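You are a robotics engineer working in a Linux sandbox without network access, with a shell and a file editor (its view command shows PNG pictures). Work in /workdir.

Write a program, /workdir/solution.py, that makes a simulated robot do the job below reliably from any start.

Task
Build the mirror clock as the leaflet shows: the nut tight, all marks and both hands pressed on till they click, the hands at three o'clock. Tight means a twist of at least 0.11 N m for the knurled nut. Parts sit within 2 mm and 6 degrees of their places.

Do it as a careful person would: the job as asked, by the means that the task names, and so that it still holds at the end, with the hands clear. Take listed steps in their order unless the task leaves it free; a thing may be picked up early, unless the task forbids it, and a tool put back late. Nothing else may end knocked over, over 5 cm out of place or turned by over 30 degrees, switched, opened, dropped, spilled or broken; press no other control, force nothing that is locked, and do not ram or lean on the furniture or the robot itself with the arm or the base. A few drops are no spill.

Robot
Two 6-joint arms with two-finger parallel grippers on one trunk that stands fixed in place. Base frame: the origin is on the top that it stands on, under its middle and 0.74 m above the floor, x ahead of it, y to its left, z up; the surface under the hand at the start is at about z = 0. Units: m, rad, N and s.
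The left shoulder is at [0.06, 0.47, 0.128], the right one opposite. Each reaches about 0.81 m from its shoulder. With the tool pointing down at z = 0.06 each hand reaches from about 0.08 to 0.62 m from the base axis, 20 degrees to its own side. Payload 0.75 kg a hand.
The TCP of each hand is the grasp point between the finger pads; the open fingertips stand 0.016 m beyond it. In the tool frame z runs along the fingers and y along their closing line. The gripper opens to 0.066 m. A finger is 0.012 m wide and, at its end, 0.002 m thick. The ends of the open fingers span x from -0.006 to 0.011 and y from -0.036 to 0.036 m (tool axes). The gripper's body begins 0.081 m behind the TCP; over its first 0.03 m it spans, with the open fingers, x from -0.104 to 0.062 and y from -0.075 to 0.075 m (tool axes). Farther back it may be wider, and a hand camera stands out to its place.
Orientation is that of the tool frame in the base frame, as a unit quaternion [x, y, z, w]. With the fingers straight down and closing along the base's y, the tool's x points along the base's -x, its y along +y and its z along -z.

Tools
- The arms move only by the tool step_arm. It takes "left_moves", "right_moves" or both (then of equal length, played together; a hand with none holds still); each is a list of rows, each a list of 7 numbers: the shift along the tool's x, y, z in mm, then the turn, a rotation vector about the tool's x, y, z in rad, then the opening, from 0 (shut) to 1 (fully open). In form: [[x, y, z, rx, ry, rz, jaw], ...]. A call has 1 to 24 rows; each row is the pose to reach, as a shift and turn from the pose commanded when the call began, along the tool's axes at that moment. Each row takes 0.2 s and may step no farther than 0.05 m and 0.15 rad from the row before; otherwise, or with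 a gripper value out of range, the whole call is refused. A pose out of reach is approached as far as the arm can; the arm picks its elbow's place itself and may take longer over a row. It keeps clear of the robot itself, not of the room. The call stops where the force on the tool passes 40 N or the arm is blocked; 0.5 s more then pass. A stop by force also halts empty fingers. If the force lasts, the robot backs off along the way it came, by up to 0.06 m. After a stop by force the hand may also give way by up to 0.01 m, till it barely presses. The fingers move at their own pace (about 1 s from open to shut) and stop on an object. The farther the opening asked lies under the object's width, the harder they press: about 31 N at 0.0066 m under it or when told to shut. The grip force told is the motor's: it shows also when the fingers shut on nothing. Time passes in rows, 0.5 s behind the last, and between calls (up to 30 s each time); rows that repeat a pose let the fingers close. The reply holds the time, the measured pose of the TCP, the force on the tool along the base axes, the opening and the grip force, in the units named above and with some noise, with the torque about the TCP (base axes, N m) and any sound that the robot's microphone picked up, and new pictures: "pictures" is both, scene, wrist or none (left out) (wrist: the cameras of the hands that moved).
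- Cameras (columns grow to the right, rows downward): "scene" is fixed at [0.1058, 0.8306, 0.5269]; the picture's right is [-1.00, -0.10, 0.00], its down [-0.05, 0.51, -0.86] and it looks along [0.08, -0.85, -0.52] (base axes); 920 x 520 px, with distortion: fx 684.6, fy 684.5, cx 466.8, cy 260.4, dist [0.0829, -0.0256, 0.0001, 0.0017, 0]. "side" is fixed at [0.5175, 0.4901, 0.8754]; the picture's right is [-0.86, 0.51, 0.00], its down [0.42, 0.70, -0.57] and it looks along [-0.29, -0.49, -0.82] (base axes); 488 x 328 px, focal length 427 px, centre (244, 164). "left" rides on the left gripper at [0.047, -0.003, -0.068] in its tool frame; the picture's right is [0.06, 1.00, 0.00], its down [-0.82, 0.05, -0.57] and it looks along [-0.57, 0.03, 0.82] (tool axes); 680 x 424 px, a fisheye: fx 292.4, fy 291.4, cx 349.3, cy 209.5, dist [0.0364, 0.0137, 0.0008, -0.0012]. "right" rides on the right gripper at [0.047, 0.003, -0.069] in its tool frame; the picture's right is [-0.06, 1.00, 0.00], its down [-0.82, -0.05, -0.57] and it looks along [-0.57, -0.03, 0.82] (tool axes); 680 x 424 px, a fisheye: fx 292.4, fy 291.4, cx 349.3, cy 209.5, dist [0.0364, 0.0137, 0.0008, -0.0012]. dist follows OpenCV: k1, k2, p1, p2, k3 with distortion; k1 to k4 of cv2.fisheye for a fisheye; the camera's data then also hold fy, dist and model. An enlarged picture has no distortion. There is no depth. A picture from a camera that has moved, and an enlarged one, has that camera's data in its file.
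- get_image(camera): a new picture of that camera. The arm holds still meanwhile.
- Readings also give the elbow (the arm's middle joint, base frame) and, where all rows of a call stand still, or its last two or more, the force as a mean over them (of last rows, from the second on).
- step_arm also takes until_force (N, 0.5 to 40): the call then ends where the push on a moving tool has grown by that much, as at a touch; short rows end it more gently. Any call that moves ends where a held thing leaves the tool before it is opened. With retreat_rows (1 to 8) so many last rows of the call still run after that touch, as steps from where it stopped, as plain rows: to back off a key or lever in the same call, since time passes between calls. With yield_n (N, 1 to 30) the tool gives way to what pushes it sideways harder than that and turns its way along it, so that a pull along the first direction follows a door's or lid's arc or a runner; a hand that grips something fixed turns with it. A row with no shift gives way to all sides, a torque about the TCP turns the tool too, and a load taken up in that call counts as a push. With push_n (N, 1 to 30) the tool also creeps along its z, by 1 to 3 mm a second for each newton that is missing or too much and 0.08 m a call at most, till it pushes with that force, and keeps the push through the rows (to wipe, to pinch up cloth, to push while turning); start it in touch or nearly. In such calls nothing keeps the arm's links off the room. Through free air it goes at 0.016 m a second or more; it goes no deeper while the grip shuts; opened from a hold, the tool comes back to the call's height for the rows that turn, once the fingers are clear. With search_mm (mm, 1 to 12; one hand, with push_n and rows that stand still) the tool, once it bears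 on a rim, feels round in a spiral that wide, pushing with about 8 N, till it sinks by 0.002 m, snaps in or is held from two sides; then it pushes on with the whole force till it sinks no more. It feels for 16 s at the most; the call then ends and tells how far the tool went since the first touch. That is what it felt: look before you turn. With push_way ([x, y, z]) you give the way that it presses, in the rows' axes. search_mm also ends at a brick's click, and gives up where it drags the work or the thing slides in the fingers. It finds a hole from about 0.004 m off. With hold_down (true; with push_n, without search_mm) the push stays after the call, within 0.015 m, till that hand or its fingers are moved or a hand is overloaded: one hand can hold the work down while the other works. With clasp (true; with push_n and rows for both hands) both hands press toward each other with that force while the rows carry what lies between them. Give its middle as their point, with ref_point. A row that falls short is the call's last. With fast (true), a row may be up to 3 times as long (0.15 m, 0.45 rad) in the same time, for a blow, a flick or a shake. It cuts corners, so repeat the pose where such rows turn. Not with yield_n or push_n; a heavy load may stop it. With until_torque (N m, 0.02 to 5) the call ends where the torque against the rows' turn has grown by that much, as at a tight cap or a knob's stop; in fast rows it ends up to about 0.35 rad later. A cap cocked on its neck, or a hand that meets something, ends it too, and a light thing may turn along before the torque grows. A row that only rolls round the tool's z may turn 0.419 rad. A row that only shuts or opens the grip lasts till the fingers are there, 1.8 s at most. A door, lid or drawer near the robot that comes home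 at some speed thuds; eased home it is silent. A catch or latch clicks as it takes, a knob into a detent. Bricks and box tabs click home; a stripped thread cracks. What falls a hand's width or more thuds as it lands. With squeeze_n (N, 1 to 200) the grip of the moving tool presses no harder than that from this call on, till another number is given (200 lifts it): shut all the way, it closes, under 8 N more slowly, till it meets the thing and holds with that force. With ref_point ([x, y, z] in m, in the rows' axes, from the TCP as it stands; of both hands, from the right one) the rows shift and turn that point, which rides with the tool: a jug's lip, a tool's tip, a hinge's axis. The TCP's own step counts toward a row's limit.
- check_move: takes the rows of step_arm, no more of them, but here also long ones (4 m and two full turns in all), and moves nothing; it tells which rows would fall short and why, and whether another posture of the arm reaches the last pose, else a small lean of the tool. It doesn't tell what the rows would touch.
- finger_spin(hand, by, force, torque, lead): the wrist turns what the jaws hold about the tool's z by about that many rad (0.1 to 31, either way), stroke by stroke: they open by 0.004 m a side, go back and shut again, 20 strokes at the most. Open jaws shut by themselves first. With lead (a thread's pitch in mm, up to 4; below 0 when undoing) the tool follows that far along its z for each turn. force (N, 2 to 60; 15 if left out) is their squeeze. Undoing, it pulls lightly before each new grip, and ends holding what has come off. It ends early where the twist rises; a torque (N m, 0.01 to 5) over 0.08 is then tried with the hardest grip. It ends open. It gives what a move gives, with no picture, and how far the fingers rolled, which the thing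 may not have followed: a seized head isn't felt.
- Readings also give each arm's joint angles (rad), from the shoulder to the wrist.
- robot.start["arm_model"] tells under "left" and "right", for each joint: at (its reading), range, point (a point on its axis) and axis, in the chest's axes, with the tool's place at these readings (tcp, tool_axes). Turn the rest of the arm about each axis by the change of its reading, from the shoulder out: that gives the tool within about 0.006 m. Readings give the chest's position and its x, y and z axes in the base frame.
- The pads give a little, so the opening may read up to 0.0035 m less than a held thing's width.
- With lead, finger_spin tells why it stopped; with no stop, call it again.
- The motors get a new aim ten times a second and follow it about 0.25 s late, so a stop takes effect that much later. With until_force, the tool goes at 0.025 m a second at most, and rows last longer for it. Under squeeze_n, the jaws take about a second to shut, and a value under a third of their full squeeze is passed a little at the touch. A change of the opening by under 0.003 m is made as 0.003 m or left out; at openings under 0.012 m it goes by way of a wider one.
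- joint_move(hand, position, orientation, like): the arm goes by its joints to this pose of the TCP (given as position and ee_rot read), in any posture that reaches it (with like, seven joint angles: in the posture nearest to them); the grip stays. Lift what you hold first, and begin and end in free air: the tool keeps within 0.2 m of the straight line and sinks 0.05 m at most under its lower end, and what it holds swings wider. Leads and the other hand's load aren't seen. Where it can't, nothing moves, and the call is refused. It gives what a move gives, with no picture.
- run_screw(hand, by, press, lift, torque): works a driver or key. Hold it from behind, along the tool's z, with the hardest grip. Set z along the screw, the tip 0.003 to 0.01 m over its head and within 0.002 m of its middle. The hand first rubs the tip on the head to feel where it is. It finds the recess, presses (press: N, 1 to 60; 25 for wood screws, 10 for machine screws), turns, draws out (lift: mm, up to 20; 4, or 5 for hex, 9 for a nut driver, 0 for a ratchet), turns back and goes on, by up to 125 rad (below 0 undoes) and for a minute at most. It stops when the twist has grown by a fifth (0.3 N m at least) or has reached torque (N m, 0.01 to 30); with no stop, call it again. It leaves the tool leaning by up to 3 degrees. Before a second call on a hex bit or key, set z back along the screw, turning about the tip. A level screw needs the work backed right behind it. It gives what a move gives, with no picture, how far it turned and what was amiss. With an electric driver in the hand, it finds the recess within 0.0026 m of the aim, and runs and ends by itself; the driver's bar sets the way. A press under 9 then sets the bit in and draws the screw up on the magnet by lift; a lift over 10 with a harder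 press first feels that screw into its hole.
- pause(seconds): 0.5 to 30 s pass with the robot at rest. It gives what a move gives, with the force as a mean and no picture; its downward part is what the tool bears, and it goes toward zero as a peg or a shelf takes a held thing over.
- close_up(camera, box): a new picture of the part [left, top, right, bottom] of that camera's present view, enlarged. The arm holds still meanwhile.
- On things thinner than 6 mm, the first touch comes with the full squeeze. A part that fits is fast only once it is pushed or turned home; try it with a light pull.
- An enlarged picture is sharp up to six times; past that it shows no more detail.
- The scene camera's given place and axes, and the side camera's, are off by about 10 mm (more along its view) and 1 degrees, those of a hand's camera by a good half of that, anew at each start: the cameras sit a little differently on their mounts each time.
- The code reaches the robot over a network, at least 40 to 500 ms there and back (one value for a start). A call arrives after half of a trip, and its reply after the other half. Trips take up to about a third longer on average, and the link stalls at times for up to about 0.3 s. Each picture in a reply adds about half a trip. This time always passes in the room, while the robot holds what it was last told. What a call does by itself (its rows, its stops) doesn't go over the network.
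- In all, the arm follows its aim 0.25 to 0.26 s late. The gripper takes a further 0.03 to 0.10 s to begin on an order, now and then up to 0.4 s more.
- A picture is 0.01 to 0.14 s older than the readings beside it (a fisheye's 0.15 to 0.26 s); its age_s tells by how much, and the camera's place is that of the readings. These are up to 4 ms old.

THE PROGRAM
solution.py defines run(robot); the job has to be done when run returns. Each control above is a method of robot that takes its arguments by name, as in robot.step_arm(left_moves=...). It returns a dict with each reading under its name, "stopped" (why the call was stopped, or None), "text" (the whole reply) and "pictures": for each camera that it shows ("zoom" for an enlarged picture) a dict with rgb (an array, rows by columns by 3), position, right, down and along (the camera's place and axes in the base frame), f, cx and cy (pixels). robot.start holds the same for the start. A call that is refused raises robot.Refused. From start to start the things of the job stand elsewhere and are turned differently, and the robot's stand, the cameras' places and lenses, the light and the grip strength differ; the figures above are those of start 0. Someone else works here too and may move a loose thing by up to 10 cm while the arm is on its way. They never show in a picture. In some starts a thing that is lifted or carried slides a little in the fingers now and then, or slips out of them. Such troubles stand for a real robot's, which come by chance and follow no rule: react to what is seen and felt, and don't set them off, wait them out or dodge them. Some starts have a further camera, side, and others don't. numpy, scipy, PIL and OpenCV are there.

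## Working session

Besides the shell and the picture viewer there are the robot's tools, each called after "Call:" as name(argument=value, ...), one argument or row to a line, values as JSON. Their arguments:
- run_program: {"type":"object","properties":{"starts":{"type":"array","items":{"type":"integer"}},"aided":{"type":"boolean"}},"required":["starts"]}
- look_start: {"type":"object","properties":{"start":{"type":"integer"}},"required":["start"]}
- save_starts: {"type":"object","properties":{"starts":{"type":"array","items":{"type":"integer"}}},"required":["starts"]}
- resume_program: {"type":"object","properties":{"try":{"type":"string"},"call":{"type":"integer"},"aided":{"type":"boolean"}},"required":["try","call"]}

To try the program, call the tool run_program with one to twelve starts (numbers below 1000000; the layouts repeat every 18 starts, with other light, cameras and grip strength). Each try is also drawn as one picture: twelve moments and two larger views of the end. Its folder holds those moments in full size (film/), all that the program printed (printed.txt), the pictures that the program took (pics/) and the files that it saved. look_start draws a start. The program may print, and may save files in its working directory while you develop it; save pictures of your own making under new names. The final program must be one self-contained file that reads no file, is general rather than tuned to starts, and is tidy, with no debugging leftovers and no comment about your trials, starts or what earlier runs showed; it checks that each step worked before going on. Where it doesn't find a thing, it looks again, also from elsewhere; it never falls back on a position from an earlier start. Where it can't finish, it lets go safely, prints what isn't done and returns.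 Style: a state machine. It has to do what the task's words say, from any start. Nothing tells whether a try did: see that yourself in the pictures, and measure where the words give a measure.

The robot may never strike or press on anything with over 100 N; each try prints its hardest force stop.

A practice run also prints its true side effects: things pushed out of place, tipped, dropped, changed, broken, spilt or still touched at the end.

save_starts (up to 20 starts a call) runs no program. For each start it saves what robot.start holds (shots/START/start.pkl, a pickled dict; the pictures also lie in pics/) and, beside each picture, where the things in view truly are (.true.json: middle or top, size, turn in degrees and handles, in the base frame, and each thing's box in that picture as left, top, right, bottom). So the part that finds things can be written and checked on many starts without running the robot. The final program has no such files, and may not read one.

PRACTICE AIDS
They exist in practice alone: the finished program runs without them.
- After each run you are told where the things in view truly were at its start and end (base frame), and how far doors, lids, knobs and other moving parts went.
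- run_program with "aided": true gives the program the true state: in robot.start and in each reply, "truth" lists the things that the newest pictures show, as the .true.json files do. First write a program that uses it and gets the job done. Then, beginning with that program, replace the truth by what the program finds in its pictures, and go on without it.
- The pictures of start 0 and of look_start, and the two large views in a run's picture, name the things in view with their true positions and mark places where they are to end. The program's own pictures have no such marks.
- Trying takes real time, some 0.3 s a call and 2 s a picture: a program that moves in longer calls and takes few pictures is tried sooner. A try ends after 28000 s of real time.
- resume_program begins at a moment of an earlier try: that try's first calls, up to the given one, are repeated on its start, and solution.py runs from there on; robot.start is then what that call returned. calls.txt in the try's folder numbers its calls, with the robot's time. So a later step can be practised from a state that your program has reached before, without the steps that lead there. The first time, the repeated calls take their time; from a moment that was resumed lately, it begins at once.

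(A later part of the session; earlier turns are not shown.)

```bash
cd /workdir; cat src/h_job.py
```

```text
# ---------------------------------------------------------------- the job

SPINDLE_TOP = 0.038
FORCES = (4, 9, 14, 18, 22, 25, 28)  # N, the steps in which a part is pressed home
SNUG, TIGHT = 0.07, 0.16  # N m; the latter has a margin over the 0.11 asked
NEAR_SEAT = 0.0016  # from this height on, the nut may meet its seat in a stroke
WOUND_BACK = 2.6  # rad, the hand's heading where a stroke on the nut begins
ASKEW, ALLOWED = np.radians([2.5, 6])  # how far off a part may point before it is pressed home, and after
COCKED = np.radians(8)  # a part that leans more than this is not on the spindle
SURVEYS = (((-1.3, 0.38, -0.5), (-1.0, 0.3, 0), (-0.75, 0.22, 0.5), (-0.5, 0.22, -0.5)),  # bearing, span, heading of the left hand
           ((-1.0, 0.3, -0.5), (-1.0, 0.22, -0.5), (-1.0, 0.22, 0.5), (-0.75, 0.3, 0)),
           ((-1.3, 0.22, -0.5), (-1.0, 0.22, 0), (-0.75, 0.3, 0.5), (-0.75, 0.3, -0.5)))
PATIENCE = {'choose': 60, 'look': 40, 'survey': 5, 'screw': 8}  # tries of a state for one part; 12 for the others


class Seat:
    """Where a part belongs, in the dial frame. It comes free `entry` above that, and is let go within `engaged` of it."""

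    def __init__(self, kind, place, entry, engaged, hour=None):
        self.kind, self.place, self.entry, self.engaged = kind, place, entry, engaged
        self.name = kind.name + (f' at {hour}' if hour else '')
        self.clicks = kind.is_mark or kind.is_hand

    def skew(self, part):
        """By how much a part, with this pose relative to the seat, points the wrong way."""
        return min(abs(wrap(yaw_of(part @ turn))) for turn in self.kind.turns)


def leaflet():
    """The seats in the leaflet's order."""
    seats = [Seat(kind, socket_pose(hour) @ pose(rot_z(np.pi / 4), -0.005 * UP), 0.005, 0.0025, hour)
             for kind, hours in ((RED, (12, 3, 6, 9)), (YELLOW, (1, 5, 7, 11)), (GREEN, (2, 4, 8, 10))) for hour in hours]
    return seats + [Seat(kind, pose(rot_z(yaw), z * UP), SPINDLE_TOP - z, engaged) for kind, yaw, z, engaged in (
        (ROSETTE, 0, 0, 0.002), (NUT, 0, 0.010, 0.006), (HOUR_HAND, -np.pi / 2, 0.021, 0.003), (MINUTE_HAND, 0, 0.0315, 0.003))]


def solids(kind, T):
    return [(points, points[:, 2].max()) for points in (apply(T, solid) for solid in kind.solids)]


class Thing:
    """A loose part: at first only a blob that may be of several kinds, and with a pose once it is recognised."""

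    def __init__(self, blob):
        self.colour, self.shunned, self.doubts, self.sightings = blob.colour, [], 0, 1
        self.glimpse(blob)

    def glimpse(self, blob):
        self.kinds, self.place, self.outline, self.distance = blob.kinds, blob.place, blob.outline, blob.distance
        self.pose = None

    def know(self, kind, T):
        self.kinds, self.place, self.outline, self.pose = [kind], apply(T, kind.centre), apply(T, kind.corners), T

    def shapes(self):
        return [(self.outline, self.place[2] + 0.01)] if self.pose is None else solids(self.kinds[0], self.pose)


class Job:
    """The state machine. Each state is a method that does one step and returns the next state."""

    def __init__(self, robot):
        self.robot = robot
        self.arms = [Arm(robot, side) for side in ('left', 'right')]
        self.todo, self.done, self.things, self.faults = leaflet(), [], [], []
        self.dial = self.leaflet_at = None
        self.seat = self.thing = self.held = self.grip_width = self.goal = None
        self.calibrated = self.dial_seen = self.delivered = self.tightened = False
        self.tries = Counter()  # of each state, since the last part was seated

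    def run(self):
        state = self.calibrate
        while state:
            self.tries[state.__name__] += 1
            try:
                state = state()
            except Exception as trouble:
                print(f'{self.seat.name if self.seat else "start"}, {state.__name__}: {trouble}')
                state = None if state == self.give_up else self.recover
            if state not in (None, self.give_up) and self.tries[state.__name__] >= PATIENCE.get(state.__name__, 12):
                state = self.give_up
        left = [seat.name for seat in self.todo] + self.faults
        print('Not done: ' + ', '.join(left) if left else 'The clock is built.')

    # ------------------------------------------------------------ getting about

    def relief(self, without=None):
        shapes = [(ring(0.055, 0, 16), 0.09), (np.r_[ring(0.025, 0, 12), ring(0.025, 0, 12) - [0.1, 0, 0]], TALL)]
        for arm in self.arms:
            shapes += [(ring(radius, 0, 24) + arm.chain.shoulder, top) for radius, top in ((0.1, 0.01), (0.072, 0.07), (0.055, TALL))]
        if self.dial is not None:
            shapes += [(lattice([0.2 + 0.44 * z, 0.5], [-0.23, 0.23], [0]) + self.leaflet_at, z + 0.04) for z in np.arange(0, 0.3, 0.04)]
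            shapes += [(ring(radius, 0, 48) + self.dial[:3, 3], self.dial[2, 3] + top)
                       for radius, top in ((DIAL_RADIUS, 0), (0.004, SPINDLE_TOP))]
        for seat in self.done:
            shapes += solids(seat.kind, self.dial @ seat.place)
        for thing in self.things:
            shapes += thing.shapes() if thing is not without else []
        return Relief(shapes)

    def points(self, opening):
        """Points on the gripper and on what it holds, in the hand frame."""
        if self.held is None:
            return hand_points(max(opening, self.arm.width))
        return np.r_[hand_points(self.arm.width), apply(self.held, self.seat.kind.cloud)]

    def travel(self, goal, opening=None):
        arm = self.arm
        arm.sync()
        arm.go(goal, opening, via=plan_path(arm, self.relief(), goal, self.points(opening or 0)))
        if not near(arm.hand, goal, 0.015, 0.12):
            arm.command, arm.synced = arm.read, False
            raise Trouble(f'the {arm.side} arm did not get there')

    def post(self, bearing, span, z, heading=0.0, lean=0.0):
        """A hand pose given from the working arm's shoulder."""
        turn = pose(rot_z(bearing), self.arm.chain.shoulder * [1, 1, 0])
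        return turn @ pose(rot_z(heading) @ rot_y(lean), [span, 0, z])

    def over_dial(self, back, aside, z, heading=0.0, lean=0.0):
        """A hand pose given from the dial's middle, as seen from the working arm's shoulder."""
        chain, middle = self.arm.chain, self.dial[:3, 3]
        span = min(chain.span(middle) - back, 0.51)
        return self.post(chain.bearing(middle) + aside / span, span, z, heading, lean)

    def on_dial(self, place):
        return norm((place - self.dial[:3, 3])[:2]) < DIAL_RADIUS and place[2] > 0.025

    def levels(self, blob):
        """The heights at which a part that is seen there may rest. A hand may lie on the dial and reach out over its rim."""
        face = self.dial[2, 3]
        if self.on_dial(blob.place):
            return np.array([face, face - 0.005])
        return np.array([MAT_Z, 0] + [face] * any(kind.is_hand for kind in blob.kinds))

    def park(self):
        place = self.post(0.0, 0.25, 0.17)
        if not near(self.arm.hand, place, 0.03, 0.3):
            self.travel(place)

    def use(self, arm):
        if arm is not self.arm:
            self.park()
            self.arm = arm

    def nearest_arm(self, point):
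        return min(self.arms, key=lambda arm: arm.chain.span(point))

    def lift_clear(self):
        """Lifts the hand straight up till it, and what it holds, is clear of all below."""
        arm = self.arm
        rise = self.relief().rise(apply(arm.hand, self.points(0)), Relief.TIGHT)[0]
        arm.rise(float(np.clip(rise + 0.012, 0.02, 0.07)), 0.012)

    def holding(self):
        return self.held is not None and abs(self.arm.width - self.grip_width + 0.0012) < 0.003

    def let_go(self):
        arm = self.arm
        if arm.synced or self.holding():
            with suppress(Trouble):
                arm.bear(arm.hand, 0)
        self.held = None
        arm.grip(arm.width + SPARE)

    # ------------------------------------------------------------ seeing

    def dial_in(self, picture):
        """The dial's pose in the camera's frame and its covariance, or None."""
        to_camera = inv(self.arm.camera(picture))
        seen = None if self.dial is None else fit_dial(picture, to_camera @ self.dial)
        if seen is None:
            rough = spot_dial(picture, inv(to_camera))
            seen = None if rough is None else fit_dial(picture, to_camera @ rough)
        return seen

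    def see_dial(self):
        picture = self.arm.photo()
        seen = self.dial_in(picture)
        self.dial_seen = seen is not None
        if not self.dial_seen:
            raise Trouble('the dial is not in sight')
        self.dial = self.arm.camera(picture) @ seen[0]

    def blobs(self, picture):
        """The blobs in a picture that may be loose parts."""
        camera = self.arm.camera(picture)
        taken = [(seat.kind.colour, apply(self.dial @ seat.place, seat.kind.centre)) for seat in self.done]
        taken += [('yellow', apply(self.dial, z * UP)) for z in (0.01, 0.025)]

        def loose(blob):
            ray = unit(blob.place - camera[:3, 3])
            off_trunk = norm(blob.place[:2]) > (0.12 if blob.colour == 'white' else 0.055)
            ahead, aside, _ = blob.place - self.leaflet_at
            off_leaflet = ahead < (0.205 if abs(aside) < 0.23 else 0.25)
            return (blob.uncut and blob.distance < 0.48 and off_trunk and off_leaflet and blob.place[0] > -0.1
                    and all(colour != blob.colour or norm(np.cross(point - blob.place, ray)) > 0.014 for colour, point in taken))
        return [blob for blob in find_blobs(picture, camera, self.dial) if loose(blob)]

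    def glance(self):
        """Takes a picture and notes the parts in it."""
        blobs = self.blobs(self.arm.photo())
        for blob in blobs:
            known = [thing for thing in self.things if thing.colour == blob.colour and norm(thing.place - blob.place) < 0.022]
            if not known:
                self.things.append(Thing(blob))
                continue
            thing = min(known, key=lambda thing: norm(thing.place - blob.place))
            thing.sightings += 1
            if thing.pose is None and thing.kinds and blob.distance < thing.distance:
                thing.glimpse(blob)
        return blobs

    def measure(self, kind, guesses, leash):
        """The part's pose near one of the guesses, from an enlarged picture, and how well the picture bears it out."""
        arm = self.arm
        middle, half = (kind.middle + [0.012, 0, 0], 0.032) if kind.is_hand else (kind.middle, kind.radius + 0.011)
        picture = arm.zoom(apply(guesses[0], middle), half)
        camera, fitter = arm.camera(picture), Fitter(picture, arm, self.dial)
        best = guesses[0], 0.0
        for guess in guesses:
            def held_by(T):
                T = camera @ T
                return leash(apply(T, kind.middle) - apply(guess, kind.middle), rotvec(T[:3, :3] @ guess[:3, :3].T))
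            T, score = fitter.refine(kind, inv(camera) @ guess, held_by, (0.004, 0.002, 0.0012, 0.0007, 0.0004))
            if score > best[1]:
                best = camera @ T, score
            if score > 0.75:
                break
        return best

    def inspect(self):
        """Measures where the dial is and how the part sits in the fingers."""
        arm, kind = self.arm, self.seat.kind
        if not self.holding():
            raise Trouble('the part is no longer in the hand')
        self.see_dial()
        hand = arm.camera(arm.picture) @ inv(arm.mount)
        give = np.array([0.01, 0.0005, 0.003, 0.02, 0.05, 0.3 if kind.is_hand else 0.05])
        slips = [pose(rot_y(turn), [aside, 0, -drop]) for aside, drop, turn in (
            (0, 0, 0), (0, 0.004, 0), (0, 0, 0.3), (0, 0, -0.3), (0.004, 0, 0), (-0.004, 0, 0))]
        guesses = [hand @ slip @ self.held @ turn for turn in kind.skews for slip in slips]
        part, score = self.measure(kind, guesses, lambda shift, turn: np.r_[shift @ hand[:3, :3], turn @ hand[:3, :3]] / give)
        if score < 0.45:
            raise Trouble('the part is not seen well in the hand')
        self.held = inv(hand) @ part

    def measure_seated(self, seat, heights):
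        """A part's pose relative to its seat, where it sits about one of these heights above that; or None."""
        self.see_dial()
        place = self.dial @ seat.place
        give = np.array([0.0001, 0.0001, 0.01, 0.01, 0.01, 1])
        guesses = [lifted(place, height) @ turn for turn in seat.kind.skews for height in heights]
        part, score = self.measure(seat.kind, guesses, lambda shift, turn: np.r_[shift, turn] / give)
        return inv(place) @ part if score > 0.5 else None

    def look_at_seat(self, seat, heights):
        """The same, from as many sides as it takes."""
        seen = (self.measure_seated(seat, heights) for _ in self.views(apply(self.dial @ seat.place, 0.008 * UP)))
        return next((part for part in seen if part is not None), None)

    def views(self, point, wish=lambda rays: 0):
        """Takes the hand to one view of the point after another, and yields the direction toward the camera in each."""
        arm, used = self.arm, []

        def dislike(rays):
            hidden = np.maximum(shade(self.dial, point, rays) + 0.04, 0) / 0.01
            return wish(rays) + hidden ** 2 + sum(12 * np.exp((rays @ ray - 1) / 0.08) for ray in used)
        for _ in range(4):
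            self.travel(plan_view(arm, self.relief(), point, dislike), FULL_OPENING)
            used.append(unit((arm.hand @ arm.mount)[:3, 3] - point))
            yield used[-1]

    # ------------------------------------------------------------ states: finding things

    def calibrate(self):
        """Finds the dial, and from several views of it the true shape of each arm."""
        calibration = Calibration(self.arms)

        def take_in(picture):
            seen = self.dial_in(picture)
            if seen is not None:
                if calibration.dial is None:
                    rough = self.arm.camera(picture) @ seen[0]
                    calibration.begin(pose(rot_z(yaw_of(rough)), [*rough[:2, 3], DIAL_Z]))
                calibration.add(self.arm, picture, *seen)
                self.dial = calibration.dial
                self.leaflet_at = self.dial[:3, 3] * [1, 1, 0]
        for self.arm in self.arms:
            self.arm.find_mount()
            take_in(self.arm.picture)
        for arm in self.arms[::-1]:
            self.use(arm)
            for bearing in (-1.1, -0.8, -1.4):
                if self.dial is None:
                    self.travel(self.post(bearing * arm.sign, 0.42, 0.22, lean=0.2))
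                    take_in(arm.photo())
            if self.dial is None:
                continue
            for view in ((0.06, 0, 0.14), (0.05, 0.04, 0.12, -1.1), (0.14, 0, 0.12, 0, -0.35), (0.05, -0.04, 0.12, 1.1)):
< truncated lines 305-434 >
...aws a hand out by the leaf of its blade, where its hub lies under the dial's rim."""
        arm, kind, part = self.arm, self.seat.kind, self.thing.pose
        opening = np.ptp(kind.solids[-1][:, 1]) + SPARE
        hands = pose(rot_z(yaw_of(part)), apply(part, kind.leaf)) @ YAWS[[0, 2, 10, 12, 14, 22]]
        costs = self.relief(self.thing).cost(arm, lifted(hands, 0.004), hand_points(opening)) + np.array([0, 8, 8] * 2)
        k = cheapest(arm, hands, costs, opening)
        if k is None:
            raise Trouble('the part is out of reach')
        self.travel(lifted(hands[k], 0.016), opening)
        arm.touch_down(hands[k])
        try:
            arm.grip(0)
            if arm.width < 0.002:
                raise Trouble('the fingers did not close on the blade')
            self.held, self.grip_width = inv(arm.hand) @ part, opening - SPARE
            self.draw_out(0.025)
            self.thing.know(kind, lifted(arm.hand, -0.004) @ self.held)
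        finally:
            self.let_go()
        self.lift_clear()
        return self.look

    def pick(self):
        kind, part = self.seat.kind, self.thing.pose
        if kind.is_hand and self.under_rim(part[:3, 3], 0.009) and not self.under_rim(apply(part, kind.leaf), 0.02):
            return self.fetch
        if not self.take():
            return self.look
        self.things = [other for other in self.things if norm(other.place - self.thing.place) > 0.012]
        self.draw_out(0.008)
        self.lift_clear()
        return self.carry

    def held_well(self):
        """Whether the part can be seated as it is held: upright, a mark not by its foot, a hand with its blade in sight."""
        kind, tips = self.seat.kind, apply(inv(self.held), lattice([-0.006, 0.006], [0], [0]))
        return (self.held[2, 2] > 0.9 and not (kind.is_mark and tips[:, 2].min() < 0.0027)
                and not (kind.is_hand and abs(self.held[0, 0]) < 0.7))

    def carry(self):
        """Brings the part over its seat and measures both there, till the plan no longer changes."""
        arm = self.arm
        for rounds in range(4):
            self.goal = plan_seating(arm, self.relief(), self.seat.kind, self.dial @ self.seat.place, self.held, 6 if rounds else 0.1)
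            if self.goal is None or not self.held_well():
                return self.set_down
            hover = lifted(self.goal, self.seat.entry + 0.011 * (1 + self.tries['find_dial'] % 3))
            if rounds and near(arm.hand, hover, 0.007, 0.1):
                return self.insert
            self.travel(hover)
            self.inspect()
        raise Trouble('the part does not come to rest over its seat')

    def set_down(self):
        """Sets the part on the dial's face, to take it anew in a better way or with the other arm."""
        arm, kind = self.arm, self.seat.kind
        next_arm = self.nearest_arm((self.dial @ self.seat.place)[:3, 3])
        for rounds in range(2):
            spot = plan_spot(arm, self.relief(), kind, self.held, self.dial, next_arm)
            if rounds == 0 or not near(arm.hand, lifted(spot, 0.012), 0.007, 0.1):
                self.travel(lifted(spot, 0.012))
            if rounds == 0:
                with suppress(Trouble):
                    self.inspect()
            if not self.holding():
                raise Trouble('the part is no longer in the hand')
        arm.touch_down(spot)
        self.thing.know(kind, arm.hand @ self.held)
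        self.thing.shunned, self.thing.doubts = [], -1
        self.let_go()
        arm.go(arm.hand @ pose(p=[0, 0, 0.03]), shift=0.012)
        self.things.append(self.thing)
        return self.choose

    def height(self):
        return self.arm.hand[2, 3] - self.goal[2, 3]

    def work_down(self):
        """Lowers the held part to where it is engaged, and wiggles it where it catches. Tells whether it got there."""
        arm, catches, caught = self.arm, 0, False
        while self.height() > self.seat.engaged and not arm.clicked:
            before = self.height()
            if caught or before < self.seat.engaged + 0.005 or before > self.seat.entry - 0.001:
                arm.bear(self.goal, 3)
            else:
                arm.correct(arm.miss(lifted(self.goal, before - 0.005)), True)
            caught = self.height() > max(before - 0.0008, self.seat.engaged) and not arm.clicked
            if caught:
                catches += 1
                if catches > 5:
                    return False
                arm.bear(self.goal, 1)
                if not arm.clicked:
                    arm.wiggle(0.0009 * catches ** 0.75)
        return True

    def push(self, forces):
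        """Bears down harder and harder till it clicks."""
        for force in forces:
            if not self.arm.clicked:
                self.arm.bear(self.goal, force)

    def true_up(self):
        """Tells whether the held part is seen to be on the spindle; if so, turns it to the way that it should point."""
        self.inspect()
        place = self.dial @ self.seat.place
        self.goal, part = place @ inv(self.held), inv(place) @ self.arm.hand @ self.held
        if part[2, 3] + 2 * norm(part[:2, 3]) > self.seat.entry or tilt_of(part) > COCKED:
            return False
        self.arm.bear(self.goal, 2, rows=5)
        return True

    def leave(self):
        """Leaves the held part on its seat."""
        self.let_go()
        self.delivered = True
        self.arm.go(lifted(self.goal, self.height() + self.seat.kind.height + 0.002), shift=0.008)

    def insert(self):
        """Puts the held part into its socket or onto the spindle, and pushes it home as far as the grip allows."""
        arm, seat = self.arm, self.seat
        arm.clicked = False
        arm.settle(lifted(self.goal, seat.entry + 0.004), 0.001, 0.0015)
        arm.correct(arm.miss(lifted(self.goal, seat.entry - 0.001)), False)
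        engaged = self.work_down()
        if seat.kind.is_hand and not arm.clicked:
            with suppress(Trouble):
                engaged = self.true_up()
        if not engaged and (seat.kind.is_hand or self.tries['insert'] % 3):  # other parts may yet drop in when let go
            raise Trouble('the part does not go in')
        self.push([6 if seat.kind.is_mark else 3])  # under a harder push, the part would slide or turn in the grip
        if not self.holding():
            raise Trouble('the part is no longer in the hand')
        self.leave()
        return self.screw if seat.kind is NUT else self.press if seat.kind.is_mark and not arm.clicked else self.check

    def press(self):
        """Presses on the part's top with the fingertips."""
        arm, kind = self.arm, self.seat.kind
        turn = self.goal[:3, :3]
        corner = turn @ [-0.005 * np.clip(turn[2, 0] / 0.05, -1, 1), 0, 0]
        top = apply(self.dial @ self.seat.place, kind.height * UP)
        self.goal = pose(turn, top - corner)
        self.travel(lifted(self.goal, 0.012))
        arm.grip(0.011 if kind.is_mark else 0.008 if kind is HOUR_HAND else 0.001)
        arm.settle(lifted(self.goal, 0.006), 0.0012, 0.002)
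        arm.correct(arm.miss(lifted(self.goal, 0.001)), False)
        self.push(FORCES)
        arm.bear(self.goal, 0)
        arm.go(lifted(self.goal, 0.012), shift=0.008)
        return self.check

    def nut_grasp(self, heading, offset):
        """The hand pose that takes the seated nut that far from the fingers' middle, toward the axis that they roll about."""
        place = apply(self.dial @ self.seat.place, (NUT.tips + 0.0005) * UP)
        return pose(rot_z(self.arm.chain.bearing(place) + heading), place) @ pose(p=[-offset, 0, 0])

    def wind_back(self, heading, height):
        """Takes the hand over the nut, which is about that high above its seat. Gives the height as seen."""
        arm, hover = self.arm, lifted(self.nut_grasp(heading, 0.001), height + 0.013)
        if norm(arm.miss(hover)[:3]) < 0.015:
            arm.roll(heading - arm.chain.heading(arm.hand), 0.4)
        self.travel(hover, NUT.width + SPARE)
        nut = self.measure_seated(self.seat, [height, 0.009, 0.001])
        if nut is None:
            raise Trouble('the nut is not seen on the spindle')
        return nut[2, 3]

    def take_nut(self, heading, height):
        """Closes the fingers on the nut. Near its seat it has to sit in their middle, or it rolls out as it gets tight."""
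        arm = self.arm
        for _ in range(4):
            self.goal = self.nut_grasp(heading, 0.002 if height > NEAR_SEAT else 0.0005)
            arm.settle(lifted(self.goal, height + 0.005), 0.0015, 0.002)
            arm.settle(lifted(self.goal, height), 0.0012, 0.0013, 3)
            arm.grip(0)
            self.held, self.grip_width = inv(self.goal) @ self.dial @ self.seat.place, NUT.width
            if height > NEAR_SEAT:
                return
            self.inspect()
            if abs(self.held[0, 3]) < 0.002 and self.held[2, 3] > -0.0065:
                return
            self.let_go()
        raise Trouble('the nut does not sit well between the fingers')

    @contextmanager
    def nut_in_hand(self, heading, height):
        """Takes the nut and bears on it; afterwards lets it go whatever happens."""
        try:
            self.take_nut(heading, height)
            self.work_down()
            self.arm.bear(self.goal, 4)
            yield
        finally:
            self.let_go()
        self.arm.rise(0.012, 0.008)
        self.arm.sync()

    def stroke(self, height, angle):
        """Turns the nut by that much in one call. Tells whether it was found snug on the way."""
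        with self.nut_in_hand(-np.sign(angle) * WOUND_BACK, height):
            self.arm.roll(angle, abs(angle) / 23.5, until_torque=SNUG)
            return 'torque' in str(self.arm.stopped)

    def tighten(self, height):
        """Turns the snug nut on in small steps. Gives the greatest torque that it took."""
        friction, torques = np.mean([self.arm.torque_after(-0.05) for _ in range(2)]), [0]
        with self.nut_in_hand(WOUND_BACK, height):
            while len(torques) < 8 and max(torques) < TIGHT + 0.03:
                torques.append(self.arm.torque_after(-0.05) - friction)
        return max(torques)

    def screw(self):
        """Runs the nut down stroke by stroke, slowly near its seat, and tightens it."""
        self.use(self.nearest_arm(self.dial[:3, 3]))
        height, snug = self.seat.engaged, False
        for _ in range(24):
            height = self.wind_back(WOUND_BACK, height)
            if snug and height < 0.0012:
                torque = self.tighten(height)
                snug, self.tightened = torque > SNUG, torque > TIGHT
                if self.tightened:
                    return self.straighten
            else:
                snug = self.stroke(height, -2 * WOUND_BACK if height > NEAR_SEAT else -2.4)
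        raise Trouble('the nut does not get tight')

    def straighten(self):
        """Makes sure that the rosette has not turned with the nut; else undoes the nut a little and turns the rosette back."""
        nut, rosette = self.seat, self.done[-1]
        part = self.look_at_seat(rosette, [0])
        if part is None or rosette.skew(part) < 0.8 * ALLOWED or self.tries['straighten'] > 3:
            self.note_skew(rosette, part)
            return self.tick_off
        self.tightened = False
        for _ in range(6):
            if not self.stroke(self.wind_back(-WOUND_BACK, 0), 2):
                break
        self.thing.know(ROSETTE, self.dial @ rosette.place @ part)
        self.thing.shunned, self.seat = [], self.done.pop()
        try:
            if self.take():
                self.true_up()
        finally:
            self.done.append(rosette)
            self.seat = nut
            self.let_go()
        self.lift_clear()
        return self.screw

    def note_skew(self, seat, part):
        if part is not None and seat.skew(part) > ALLOWED:
            self.faults.append(f'the {seat.name} is fixed {np.degrees(seat.skew(part)):.0f} degrees off')

    def check(self):
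        """Makes sure that the part is seated: by its click or its tightness, and by sight where that is not enough."""
        arm, seat, kind = self.arm, self.seat, self.seat.kind
        if kind.is_mark and arm.clicked:
            return self.tick_off
        if kind is NUT and self.tightened:
            return self.straighten
        part = self.look_at_seat(seat, np.linspace(0, seat.entry, 4))
        if seat.clicks and arm.clicked:
            self.note_skew(seat, part)
            return self.tick_off
        if part is None:
            self.delivered = False
            raise Trouble('the part is not seen on its seat')
        if kind is NUT:
            return self.screw
        straight = kind.is_mark or seat.skew(part) < (ASKEW if kind.is_hand else 0.7 * ALLOWED)
        if straight and part[2, 3] < seat.engaged + 0.001:
            if not seat.clicks:
                return self.tick_off
            if self.tries['press'] < 2 * self.tries['insert']:
                return self.press
        self.thing.know(kind, self.dial @ seat.place @ part)
        self.thing.shunned = []
        self.things.append(self.thing)
        self.delivered = False
        return self.pick

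    def tick_off(self):
        self.todo.remove(self.seat)
        self.done.append(self.seat)
        self.goal, self.delivered, self.arm.clicked = None, False, False
        self.tries.clear()
        return self.choose

    # ------------------------------------------------------------ states: trouble and the end

    def recover(self):
        """Gets the hand clear, and finds out how things stand."""
        arm = self.arm
        if not self.holding():
            if self.held is not None and self.goal is not None and near(arm.hand, self.goal, 0.06, 0.3):
                self.delivered = True
            self.held = None
            arm.grip(arm.width + SPARE)
        place = arm.hand[:3, 3].copy()
        self.lift_clear()
        arm.sync()
        if not self.calibrated:
            return self.calibrate
        if not self.dial_seen:
            return self.find_dial
        if self.holding():
            return self.set_down if self.tries['carry'] % 3 == 0 else self.carry
        if self.delivered:
            return self.check
        place[2] = 0.014
        self.look_round(place)
        return self.choose

    def find_dial(self):
        """Looks for the dial from higher up, each time from another side."""
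        back, aside = ((0.05, 0), (0.05, 0.09), (0.05, -0.09), (0.14, 0))[(self.tries['find_dial'] - 1) % 4]
        self.travel(self.over_dial(back, aside, 0.19))
        self.see_dial()
        return self.recover

    def give_up(self):
        if self.holding():
            self.set_down()
        self.lift_clear()
        self.finish()

    def finish(self):
        self.park()


def run(robot):
    Job(robot).run()
```

```bash
cd /workdir; sed -n 303,436p src/h_job.py
```

```text
                continue
            for view in ((0.06, 0, 0.14), (0.05, 0.04, 0.12, -1.1), (0.14, 0, 0.12, 0, -0.35), (0.05, -0.04, 0.12, 1.1)):
                self.travel(self.over_dial(*view))
                take_in(arm.photo())
        if min(len(views) for views in calibration.views.values()) < 3 or not calibration.agrees():
            raise Trouble('the views of the dial are too few or do not agree')
        self.calibrated = self.dial_seen = True
        return self.survey

    def survey(self):
        """Both arms look over their sides of the table, each time from other places."""
        self.things = []
        for arm in sorted(self.arms, key=lambda arm: arm is not self.arm):
            self.use(arm)
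            for bearing, span, heading in SURVEYS[(self.tries['survey'] - 1) % len(SURVEYS)]:
                self.travel(self.post(bearing * arm.sign, span, 0.2, heading * arm.sign, 0.4), FULL_OPENING)
                self.glance()
        return self.choose

    def choose(self):
        """Takes up the leaflet's next step: a part for it, a seat and an arm."""
        if not self.todo:
            return self.finish
        kind = self.todo[0].kind
        things = ([thing for thing in self.things if kind in thing.kinds]
                  or [thing for thing in self.things if thing.colour == kind.colour and thing.pose is None and not thing.doubts])
        if not things:
            return self.survey
        self.thing = thing = min(things, key=lambda thing: thing.doubts + 2 * (thing.sightings < 2) - self.on_dial(thing.place)
                                 + self.arm.chain.span(thing.place))
        owner = self.nearest_arm(thing.place)
        self.seat = min((seat for seat in self.todo if seat.kind is kind), key=lambda seat: sum(
            arm.chain.span((self.dial @ seat.place)[:3, 3]) ** 8 * (1 if arm is owner else -1) for arm in self.arms))
        part, relief = pose(p=thing.place - kind.centre) if thing.pose is None else thing.pose, self.relief(thing)
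        costs = {arm: plan_grasp(arm, relief, self.dial, self.seat, part, thing.shunned)[2] for arm in self.arms}
        self.use(min(self.arms, key=lambda arm: min(costs[arm], 500) + (arm is not owner) * (3 if thing.pose is None else 0.5)))
        return self.look

    def look(self):
        """Looks closely at the chosen thing, from further sides while it is unclear what it is or which end is up."""
        arm, thing = self.arm, self.thing
        thing.doubts += 1
        best, missed, sighted = (None, None, 0.0), 0, False

        def end_on(rays):
            return 30 * (np.abs(rays @ best[1][:3, 2]) < 0.45) if best[2] > 0.6 and best[0].is_mark else 0

        def at_thing(blobs):
            return sorted((blob for blob in blobs if blob.colour == thing.colour and norm(blob.place - thing.place) < 0.03),
                          key=lambda blob: norm(blob.place - thing.place))
        for ray in self.views(thing.place, end_on):
            blobs = at_thing(self.glance())
            size = max([0.02, *(blob.length for blob in blobs), *(2 * kind.radius for kind in thing.kinds)])
            picture = arm.zoom(thing.place, size / 2 + 0.012 + 0.015 * missed)
            fitter, blobs = Fitter(picture, arm, self.dial), at_thing(self.blobs(picture))[:1] + blobs[:1]
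            sighted |= bool(blobs)
            for blob in blobs + [thing] * (thing.pose is not None):
                kind, part, score = recognise(fitter, arm.camera(picture), blob, self.levels(blob))
                if kind and kind.is_mark and abs(ray @ part[:3, 2]) < 0.3:
                    score = min(score, 0.61)
                if score > best[2]:
                    best = kind, part, score
                if score > 0.6:
                    break
            missed += best[2] < 0.45
            if best[2] > 0.75 or missed >= min(thing.sightings, 2):
                break
        if best[2] > 0.6:
            thing.know(*best[:2])
            return self.pick if best[0] is self.seat.kind else self.choose
        if not sighted:
            self.things.remove(thing)
            if thing.sightings > 1:
                self.look_round(thing.place)
        elif thing.doubts >= 2:
            thing.kinds, thing.pose = [], None
        return self.choose

    def look_round(self, point):
        """Looks for parts near a point from above, from two sides."""
        for side in (1, -1):
            wish = unit(rot_z(self.arm.chain.bearing(point)) @ [-0.3, 0.3 * side, 1])
            with suppress(Trouble):
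                self.travel(plan_view(self.arm, self.relief(), point + 0.06 * UP, lambda rays: 40 * (1 - rays @ wish)), FULL_OPENING)
                self.glance()

    # ------------------------------------------------------------ states: moving a part

    def take(self):
        """Closes the fingers on the chosen thing. Tells whether that still lay where it was seen."""
        arm, thing, kind = self.arm, self.thing, self.seat.kind
        for again in (True, False):
            grasp, self.grip_width, _ = plan_grasp(arm, self.relief(thing), self.dial, self.seat, thing.pose, thing.shunned)
            if grasp is None:
                raise Trouble('the part is out of reach')
            if not again or near(arm.hand, grasp @ VIEW, 0.02, 0.35):
                break
            self.travel(grasp @ VIEW, FULL_OPENING)
            part, score = self.measure(kind, [thing.pose], lambda shift, turn: np.r_[shift / 0.003, turn / [0.01, 0.01, 0.05]])
            if score < 0.5:
                return False
            thing.know(kind, part)
        thing.shunned.append(grasp)
        held = inv(grasp) @ thing.pose
        above = grasp @ pose(p=[0, 0, 0.016])
        arm.go(above, self.grip_width + SPARE, via=[grasp @ pose(p=[0, 0, 0.035])], shift=0.015)
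        arm.settle(grasp @ pose(p=[0, 0, 0.011]), 0.0015, 0.002)
        arm.correct(arm.miss(grasp), True)
        if arm.miss(grasp)[2] < -0.0055:
            raise Trouble('the fingers do not get down round the part')
        arm.settle(grasp, 0.002, 0.0012, 2)
        if arm.miss(grasp)[2] < -0.002:
            arm.bear(arm.hand, 0)
        arm.grip(0)
        held[[0, 2], 3] += (apply(inv(arm.hand), apply(thing.pose, kind.middle)) - apply(held, kind.middle))[[0, 2]]
        self.held = held
        if not self.holding():
            raise Trouble('the fingers did not close on the part')
        return True

    def under_rim(self, point, margin):
        return norm((point - self.dial[:3, 3])[:2]) < DIAL_RADIUS + margin and self.thing.place[2] < self.dial[2, 3] - 0.01

    def draw_out(self, clearance):
        """Draws the held part aside where it reaches under the dial's rim."""
        arm, middle = self.arm, self.dial[:3, 3]
        nearest = min((apply(arm.hand @ self.held, self.seat.kind.cloud) - middle) * [1, 1, 0], key=norm)
        if self.under_rim(middle + nearest, 0.003):
            arm.go(pose(p=(DIAL_RADIUS + clearance) * unit(nearest) - nearest + 0.004 * UP) @ arm.hand, shift=0.008)

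    def fetch(self):
        """Draws a hand out by the leaf of its blade, where its hub lies under the dial's rim."""
        arm, kind, part = self.arm, self.seat.kind, self.thing.pose
        opening = np.ptp(kind.solids[-1][:, 1]) + SPARE
```

```bash
cd /workdir; cat src/g_plan.py; cat runs/041_start43/printed.txt | head -40; ls runs/041_start43/pics | head -60; cat o_rim.py
```

```text
# ---------------------------------------------------------------- planning

VIEW = pose(p=[-0.012, 0, 0.05])  # from a grasp to where the hand looks at it
TALL = 1.0
LEANS = np.array([pose(rot_y(a)) for a in np.linspace(-0.6, 0.6, 13)])
YAWS = np.array([pose(rot_z(a)) for a in np.arange(24) * np.pi / 12])
CRUISE, OVER_FOOT = 0.09, 0.14  # the least height of a longer move, and of any move near the arm's foot
SPARE = 0.013  # by how much the fingers open beyond a part


def hand_points(opening):
    """Points on the gripper in the hand frame; all but the fingers' are set low to leave them more room."""
    fingers = [lattice([-0.0065 - 0.3 * z, 0.0055 + 0.2 * z],
                       np.outer([-1, 1], [opening / 2, min(opening / 2 + 0.002 + 0.5 * z, 0.075)]).ravel(), [z])
               for z in (0, 0.005, 0.01, 0.018, 0.028, 0.04, 0.055)]
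    rail = lattice([-0.03, 0, 0.03], np.linspace(-0.078, 0.078, 7), [0.075])
    bracket = lattice(np.linspace(0.03, 0.11, 4), [-0.03, 0, 0.03], [0.088, 0.14])
    camera = lattice([-0.065, -0.045, -0.025], [-0.025, 0, 0.025], [0.062])
    return np.concatenate([*fingers, rail, bracket, camera, ring(0.035, 0, 8) + WRIST])


class Relief:
    """A height map of what stands on the table, made of convex shapes: each is some points and its top."""

    STEP, CORNER, SHAPE = 0.002, np.array([-0.3, -0.8]), (800, 550)
    TIGHT, WIDE = 0.002, 0.012

    def __init__(self, shapes):
        heights = np.zeros(self.SHAPE, np.float32)
        for points, top in sorted(shapes, key=lambda shape: shape[1]):
            cv2.fillConvexPoly(heights, cv2.convexHull(self.cells(points)), float(top))
        self.maps = {margin: cv2.dilate(heights, cv2.getStructuringElement(cv2.MORPH_ELLIPSE, (size, size)))
                     for margin in (self.TIGHT, self.WIDE) for size in [2 * round(margin / self.STEP) + 1]}

    def cells(self, points):
        cells = np.round((points[..., :2] - self.CORNER) / self.STEP)
        return np.clip(cells, 0, np.array(self.SHAPE[::-1]) - 1).astype(np.int32)

    def rise(self, points, margin):
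        """How far each set of points has to rise to clear all low things, and whether a tall one is in its way."""
        cells = self.cells(points)
        heights = self.maps[margin][cells[..., 1], cells[..., 0]]
        return (np.where(heights < TALL, heights, 0) - points[..., 2]).max(-1), (heights >= TALL).any(-1)

    def crowding(self, arm, hands, points):
        """The cost of how near to other things the hand, with these points, and the forearm come in each pose."""
        wrist = (hands[:, :3, :3] @ WRIST + hands[:, :3, 3])[:, None]
        back = (arm.chain.shoulder - wrist) * [1, 1, 0]
        along = wrist + np.linspace(0, 1, 10)[:, None] * (back - 0.12 * unit(back))
        aside = 0.035 * np.cross(UP, unit(back))
        points = np.concatenate([points @ np.swapaxes(hands[:, :3, :3], 1, 2) + hands[:, None, :3, 3],
                                 along + aside, along - aside], 1)
        (tight, blocked), (wide, close) = self.rise(points, self.TIGHT), self.rise(points, self.WIDE)
        return np.where(blocked, np.inf, (tight > 0) * (40 + 2000 * tight) + 3 * (wide > 0) + 5 * close)

    def cost(self, arm, hands, points, steepest=np.pi):
        """How awkward and how crowded each hand pose is; infinite where it cannot be had or leans more than `steepest`."""
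        wrist = hands[..., :3, :3] @ WRIST + hands[..., :3, 3] - arm.chain.shoulder
        reach = np.linalg.norm(wrist + 0.03 * UP, axis=-1)
        tilt = np.arccos(np.clip(hands[..., 2, 2], -1, 1))
        heading = wrap(np.arctan2(hands[..., 1, 0], hands[..., 0, 0]) - np.arctan2(wrist[..., 1], wrist[..., 0]))
        costs = (tilt / 0.3) ** 2 + (heading / 1.5) ** 2 + (np.maximum(reach - 0.55, 0) / 0.025) ** 2
        possible = (reach < REACH) & (np.abs(heading) < 2.85) & (tilt < steepest)
        costs[possible] += self.crowding(arm, hands[possible], points) + cramping(arm, hands[possible], points)
        return np.where(possible, costs, np.inf)


def cramping(arm, hands, points):
    """The cost of how near the hand, with these points, comes to the room that the robot keeps round the arm's foot."""
    points = points @ np.swapaxes(hands[:, :3, :3], 1, 2) + hands[:, None, :3, 3]
    room = np.interp(points[..., 2], [0, 0.115, 0.145], [0.1, 0.088, 0.05])
    depth = (room - np.linalg.norm(points[..., :2] - arm.chain.shoulder[:2], axis=-1)).max(-1, initial=-1)
    return np.where(depth < 0.028, (np.maximum(depth + 0.02, 0) / 0.006) ** 2, np.inf)


def cheapest(arm, hands, costs, opening, approach=()):
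    """The index of the cheapest hand pose that the arm can take, by way of the approach's poses from it; or None."""
    for k in np.argsort(costs)[:min(60, np.isfinite(costs).sum())]:
        if arm.can_take([*(hands[k] @ T for T in approach), hands[k]], opening):
            return k
    return None


def shade(dial, point, rays):
    """How far inside the dial's rim each line of sight to a point passes; a point on its face is never hidden."""
    rise = dial[2, 3] - point[2]
    radii = np.linalg.norm(point + rays * rise / rays[:, 2:] - dial[:3, 3], axis=1)
    return np.where(rise > 0.008, DIAL_RADIUS - radii, -np.inf)


def plan_view(arm, relief, point, dislike):
    """A pose from which the hand looks at the point; dislike(rays) is the cost of the directions toward the camera."""
    hands = (pose(p=point) @ YAWS[:, None] @ LEANS[::2] @ VIEW).reshape(-1, 4, 4)
    hands, extra = np.r_[hands, hands @ pose(p=[-0.012, 0, 0.05])], np.repeat([0, 8], len(hands))
    rays = unit((hands @ arm.mount)[:, :3, 3] - point)
    k = cheapest(arm, hands, relief.cost(arm, hands, hand_points(FULL_OPENING)) + dislike(rays) + extra, FULL_OPENING)
    if k is None:
        raise Trouble('no pose to look from')
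    return hands[k]


def grasps(arm, kind, part, dial, floor):
    """Hand poses that take the part, the width between the fingers in each, and the cost of how poorly each holds it."""
    depth = 0.004 if kind.is_mark else 0.003
    ways = [(turn[:3, 1], [0, 0, kind.tips + depth], kind.width, 0) for turn in kind.turns]
    if kind.is_hand:
        ways.append((-ways[0][0], *ways[0][1:3], 8))  # with its blade toward the camera, it is seen and held less well
    if kind.is_mark:
        ways += [(sense * UP, kind.middle, kind.height, 0) for sense in (-1, 1)]
    if kind is not ROSETTE:  # close by the arm's foot or the dial's rim, there may be only one way to get at it
        away = min((part[:2, 3] - middle[:2] for middle in (arm.chain.shoulder, dial[:3, 3])), key=norm)
        outward, aside = rot_z(np.arctan2(away[1], away[0])).T[:2] @ part[:3, :3]
        point = kind.middle + part[2, 2] * (ways[0][1] - kind.middle)
        ways += [(sense * aside, point + shift * outward, np.ptp(kind.solids[0] @ aside), 15 + 5000 * shift)
                 for sense in (1, -1) for shift in (0.003, 0.006, 0.009) if shift < 0.4 * kind.width + 0.001]
    tips = lattice([-0.005, 0.005], [-(kind.width + SPARE) / 2, (kind.width + SPARE) / 2], [0])
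    hands, widths, costs = [], [], []
    for axis, point, width, cost in ways:
        across = part[:3, :3] @ axis
        if abs(across[2]) < 0.45:
            up = unit(UP - across[2] * across)
            leaning = pose(np.c_[np.cross(across, up), across, up], apply(part, point)) @ LEANS @ pose(p=-depth * UP)
            lift = np.maximum(floor + 0.0025 - (leaning[:, 2, :3] @ tips.T).min(1) - leaning[:, 2, 3], 0) / leaning[:, 2, 2]
            leaning[:, :3, 3] += lift[:, None] * leaning[:, :3, 2]
            hands.append(leaning)
            widths += [width] * len(lift)
            costs.append(cost + (lift / 0.0015) ** 2 + (across[2] / 0.12) ** 2)
    if not hands:
        raise Trouble(f'the {kind.name} lies so that it cannot be taken')
    return np.concatenate(hands), np.array(widths), np.concatenate(costs)


def seating(arm, relief, kind, seat, helds):
    """For each way of holding the part and each of its turns: the hand pose that seats it, and its cost."""
    hands = seat @ kind.turns @ inv(helds)[:, None]
    return hands, relief.cost(arm, lifted(hands, 0.003), hand_points(kind.width + SPARE), 0.42)


def landing(kind, helds):
    """For each way of holding the part and each lean of the hand: the cost of how it lands when it is let go."""
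    tilt = np.arccos(np.clip((LEANS @ helds[:, None])[..., 2, 2], -1, 1))
    lying = np.where((np.abs(tilt - np.pi / 2) < 0.42) & kind.is_mark, 30 + ((tilt - np.pi / 2) / 0.2) ** 2, np.inf)
    return np.where(tilt < 0.65, (tilt / 0.22) ** 2, lying)


def plan_grasp(arm, relief, dial, seat, part, shunned):
    """The hand pose that takes the part so that it can be seated, or else set down well; the width it takes, and its cost."""
    kind = seat.kind
    foot, middle = foot_of(kind, part), apply(part, kind.middle)
    on_edge = 0.1 < tilt_of(part) < 1.2 and foot < MAT_Z / 2
    hands, widths, costs = grasps(arm, kind, part, dial, foot + on_edge * (MAT_Z - 0.001))
    helds = inv(hands) @ part
    direct = seating(arm, relief, kind, dial @ seat.place, helds)[1].min(1)
    indirect = 12 + (landing(kind, helds) + (np.arccos(LEANS[:, 2, 2]) / 0.3) ** 2).min(1)
    costs += (relief.cost(arm, hands, hand_points(kind.width + SPARE)) + np.minimum(direct, indirect)
              + relief.crowding(arm, hands @ VIEW, hand_points(FULL_OPENING))
              + 25 * (shade(dial, middle, (hands @ VIEW @ arm.mount)[:, :3, 3] - middle) > -0.006))
    if kind is ROSETTE:
        costs += (helds[:, 0, 2] / 0.1) ** 2
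    for hand in shunned:
        costs += 15 * (np.einsum('kij,ij->k', hands[:, :3, :3], hand[:3, :3]) > 1 + 2 * np.cos(0.35))
    k = cheapest(arm, hands, costs, kind.width + SPARE, [VIEW])
    return (None, None, np.inf) if k is None else (hands[k], widths[k], costs[k])


def plan_seating(arm, relief, kind, seat, held, inertia):
    """The hand pose in which the held part sits at its seat, or None; inertia is the cost of turning the hand for it."""
    hands, costs = (x[0] for x in seating(arm, relief, kind, seat, held[None]))
    k = cheapest(arm, hands, costs + inertia * np.linalg.norm(hands[:, :3, :3] - arm.hand[:3, :3], axis=(1, 2)), arm.width)
    return None if k is None else hands[k]


def plan_spot(arm, relief, kind, held, dial, next_arm):
    """A hand pose in which the held part rests on the dial's free face, where the next arm can take it."""
    parts = LEANS @ held
    leans = LEANS.copy()
    leans[:, :2, 3] = -(parts[:, :3, :3] @ kind.middle + parts[:, :3, 3])[:, :2]
    leans[:, 2, 3] = [-foot_of(kind, part) for part in parts]
    spots = np.array([pose(p=p) for p in apply(dial, np.r_[ring(0.046, 0, 12), ring(0.058, 0, 12)])])
    hands = spots[:, None, None] @ YAWS[:, None] @ leans
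    far = np.array([max(next_arm.chain.span(spot[:3, 3]) - 0.45, 0) / 0.04 for spot in spots])
    points = np.r_[hand_points(arm.width + SPARE), apply(held, kind.cloud)]
    costs = relief.cost(arm, lifted(hands, 0.002), points) + landing(kind, held[None])[0] + far[:, None, None] ** 2
    hands = hands.reshape(-1, 4, 4)
    k = cheapest(arm, hands, costs.ravel() + 0.1 * np.linalg.norm(hands[:, :3, :3] - arm.hand[:3, :3], axis=(1, 2)), arm.width)
    if k is None:
        raise Trouble(f'no place to set the {kind.name} down')
    return hands[k]


def plan_path(arm, relief, goal, points):
    """Poses by which the hand, with these points, gets to the goal: over low things, and round tall ones."""
    chain, start = arm.chain, arm.hand
    if near(start, goal, 0.008, 0.15):
        return []
    free = [*(chain.shoulder + rot_z(-0.75 * arm.sign) @ [0.3, 0, 0])[:2], 0.1]
    turned_to = [pose(rot_z(chain.bearing(free) - chain.bearing(T[:3, 3])) @ T[:3, :3], free) for T in (start, goal)]
    best = None
    for stops in ([], turned_to[1:], turned_to[:1], turned_to):
        poses = [start]
        for a, b in zip([start, *stops], [*stops, goal]):
            count = 1 + int(max(norm(a[:3, 3] - b[:3, 3]) / 0.025, abs(chain.heading(a) - chain.heading(b)) / 0.13))
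            poses += [chain.between(a, b, (k + 1) / count) for k in range(count)]
        crowding = relief.crowding(arm, lifted(np.array(poses), 0.5), points)
        faults = np.minimum(crowding / 50, 2).sum() + 0.5 * len(stops)
        if best is None or faults < best[0]:
            best = faults, poses
        if faults < 0.5:
            break
    poses = best[1]
    for spread in (True, False):
        needs = np.array([max(T[2, 3] + max(relief.rise(apply(T, points), relief.WIDE)[0] + 0.01, 0),
                              OVER_FOOT * (chain.span(T[:3, 3]) < NEAR_FOOT)) for T in poses])
        if spread:
            needs = np.max([needs, np.r_[needs[1:], 0], np.r_[0, needs[:-1]]], 0).clip(CRUISE * (not near(start, goal, 0.08, np.pi)))
        heights = np.minimum(np.maximum.accumulate(needs), np.maximum.accumulate(needs[::-1])[::-1])
        poses = [chain.within_reach(lifted(T, z - T[2, 3])) for T, z in zip(poses, heights)]
    return [T for T in poses if arm.posture(T) is not None]
Not done: red mark at 12, yellow mark at 1, hour hand, minute hand
t471 calls 270 pics 98
000_left.json
000_left.png
000_right.json
000_right.png
000_scene.json
000_scene.png
000_side.json
000_side.png
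003_left.json
003_left.png
007_right.json
007_right.png
013_right.json
013_right.png
017_right.json
017_right.png
021_right.json
021_right.png
025_right.json
025_right.png
031_left.json
031_left.png
035_left.json
035_left.png
039_left.json
039_left.png
043_left.json
043_left.png
047_left.json
047_left.png
050_left.json
050_left.png
054_left.json
054_left.png
058_left.json
058_left.png
063_right.json
063_right.png
067_right.json
067_right.png
071_right.json
071_right.png
074_right.json
074_right.png
080_right.json
080_right.png
081_zoom.json
081_zoom.png
087_right.json
087_right.png
088_zoom.json
088_zoom.png
122_right.json
122_right.png
125_right.json
125_right.png
129_right.json
129_right.png
130_zoom.json
130_zoom.png
ONLY=lambda s:s.kind.is_hand or s.name in('red mark at 12','yellow mark at 1')
LIMIT=1300
_init=Job.__init__
def _init2(s,robot):
    _init(s,robot)
    k=int(round(robot.start['left_position'][0]*1e4))+int(robot.start['pictures']['left']['rgb'].sum()%1000)
    s.rng=np.random.RandomState(k); s.drops=Counter()
Job.__init__=_init2
_carry=Job.carry
def stage(s):
    arm,kind=s.arm,s.seat.kind
    rel=s.relief(); best=None
    r=s.rng.uniform(0.106,0.130) if kind.is_hand else s.rng.uniform(0.121,0.133)
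    for _ in range(400):
        a=s.rng.uniform(-np.pi,np.pi); yaw=a+s.rng.uniform(-1.1,1.1) if kind.is_hand else s.rng.uniform(-np.pi,np.pi)
        at=lambda r,z:[s.dial[0,3]+r*np.cos(a),s.dial[1,3]+r*np.sin(a),z]
        P=pose(rot_z(yaw),at(0.158,MAT_Z)); Hh=P@inv(s.held)
        turn=rot_z(a+np.pi*s.rng.randint(2)); A,B=pose(turn,at(0.186,MAT_Z+.006)),pose(turn,at(r+kind.width/2+0.0075,MAT_Z+.006))
        c=rel.cost(arm,np.array([lifted(Hh,.002)]),hand_points(arm.width+SPARE)).sum()+rel.cost(arm,np.array([A]),hand_points(0)).sum()
        if np.cos(a)<-0.45: continue
        if any(norm((t.place-p)[:2])<0.035 for t in s.things for p in [*apply(P,kind.cloud[-12::3]),A[:3,3],B[:3,3]]): continue
        if c<12 and all(arm.posture(lifted(T,z)) is not None for T in (Hh,A,B) for z in (0,.04)): best=1; break
    if best is None: say('NOSTAGE'); return False
    s.travel(lifted(Hh,0.015)); arm.touch_down(Hh)
    s.let_go(); arm.go(arm.hand@pose(p=[0,0,.04]),shift=.012)
    s.travel(lifted(A,0.035)); arm.grip(0.001); arm.go(A,shift=.012); arm.settle(A,.002,.0015,3)
    arm.go(B,shift=.008); arm.settle(B,.002,.002,2); arm.go(lifted(A,.004),shift=.012); arm.go(lifted(A,.05))
    s.thing.place=np.array(at(r+.01,.014))
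    say('STAGED',kind.name,r,np.degrees(a),np.degrees(wrap(yaw-a)))
    return True
def carry(s):
    n=s.drops[s.seat.name]; s.drops[s.seat.name]+=1
    if n<1 and s.holding() and s.held[2,2]>.9 and stage(s):
        s.tries.clear()
        s.look_round(s.thing.place+s.rng.uniform(-.03,.03,3)*[1,1,0])
        near_=[t for t in s.things if t.colour==s.seat.kind.colour and norm(t.place-s.thing.place)<(.06 if s.seat.kind.is_hand else .03)]
        say('NEAR',len(near_))
        for t in near_: t.doubts=-3
        return s.choose
    return _carry(s)
Job.carry=carry
def _tr(s):
    t=s.robot.truth
    if not t: return ''
    t=t['things'] if isinstance(t,dict) else t
    return 'TRUE '+' | '.join(str({k:v for k,v in x.items() if k!='box'}) for x in t if s.seat.kind.name.split()[0] in x['name'])[:700]
_wrap(Job,'draw_out',after=lambda r,s,c:'drawn '+_P(s.arm.hand))
```

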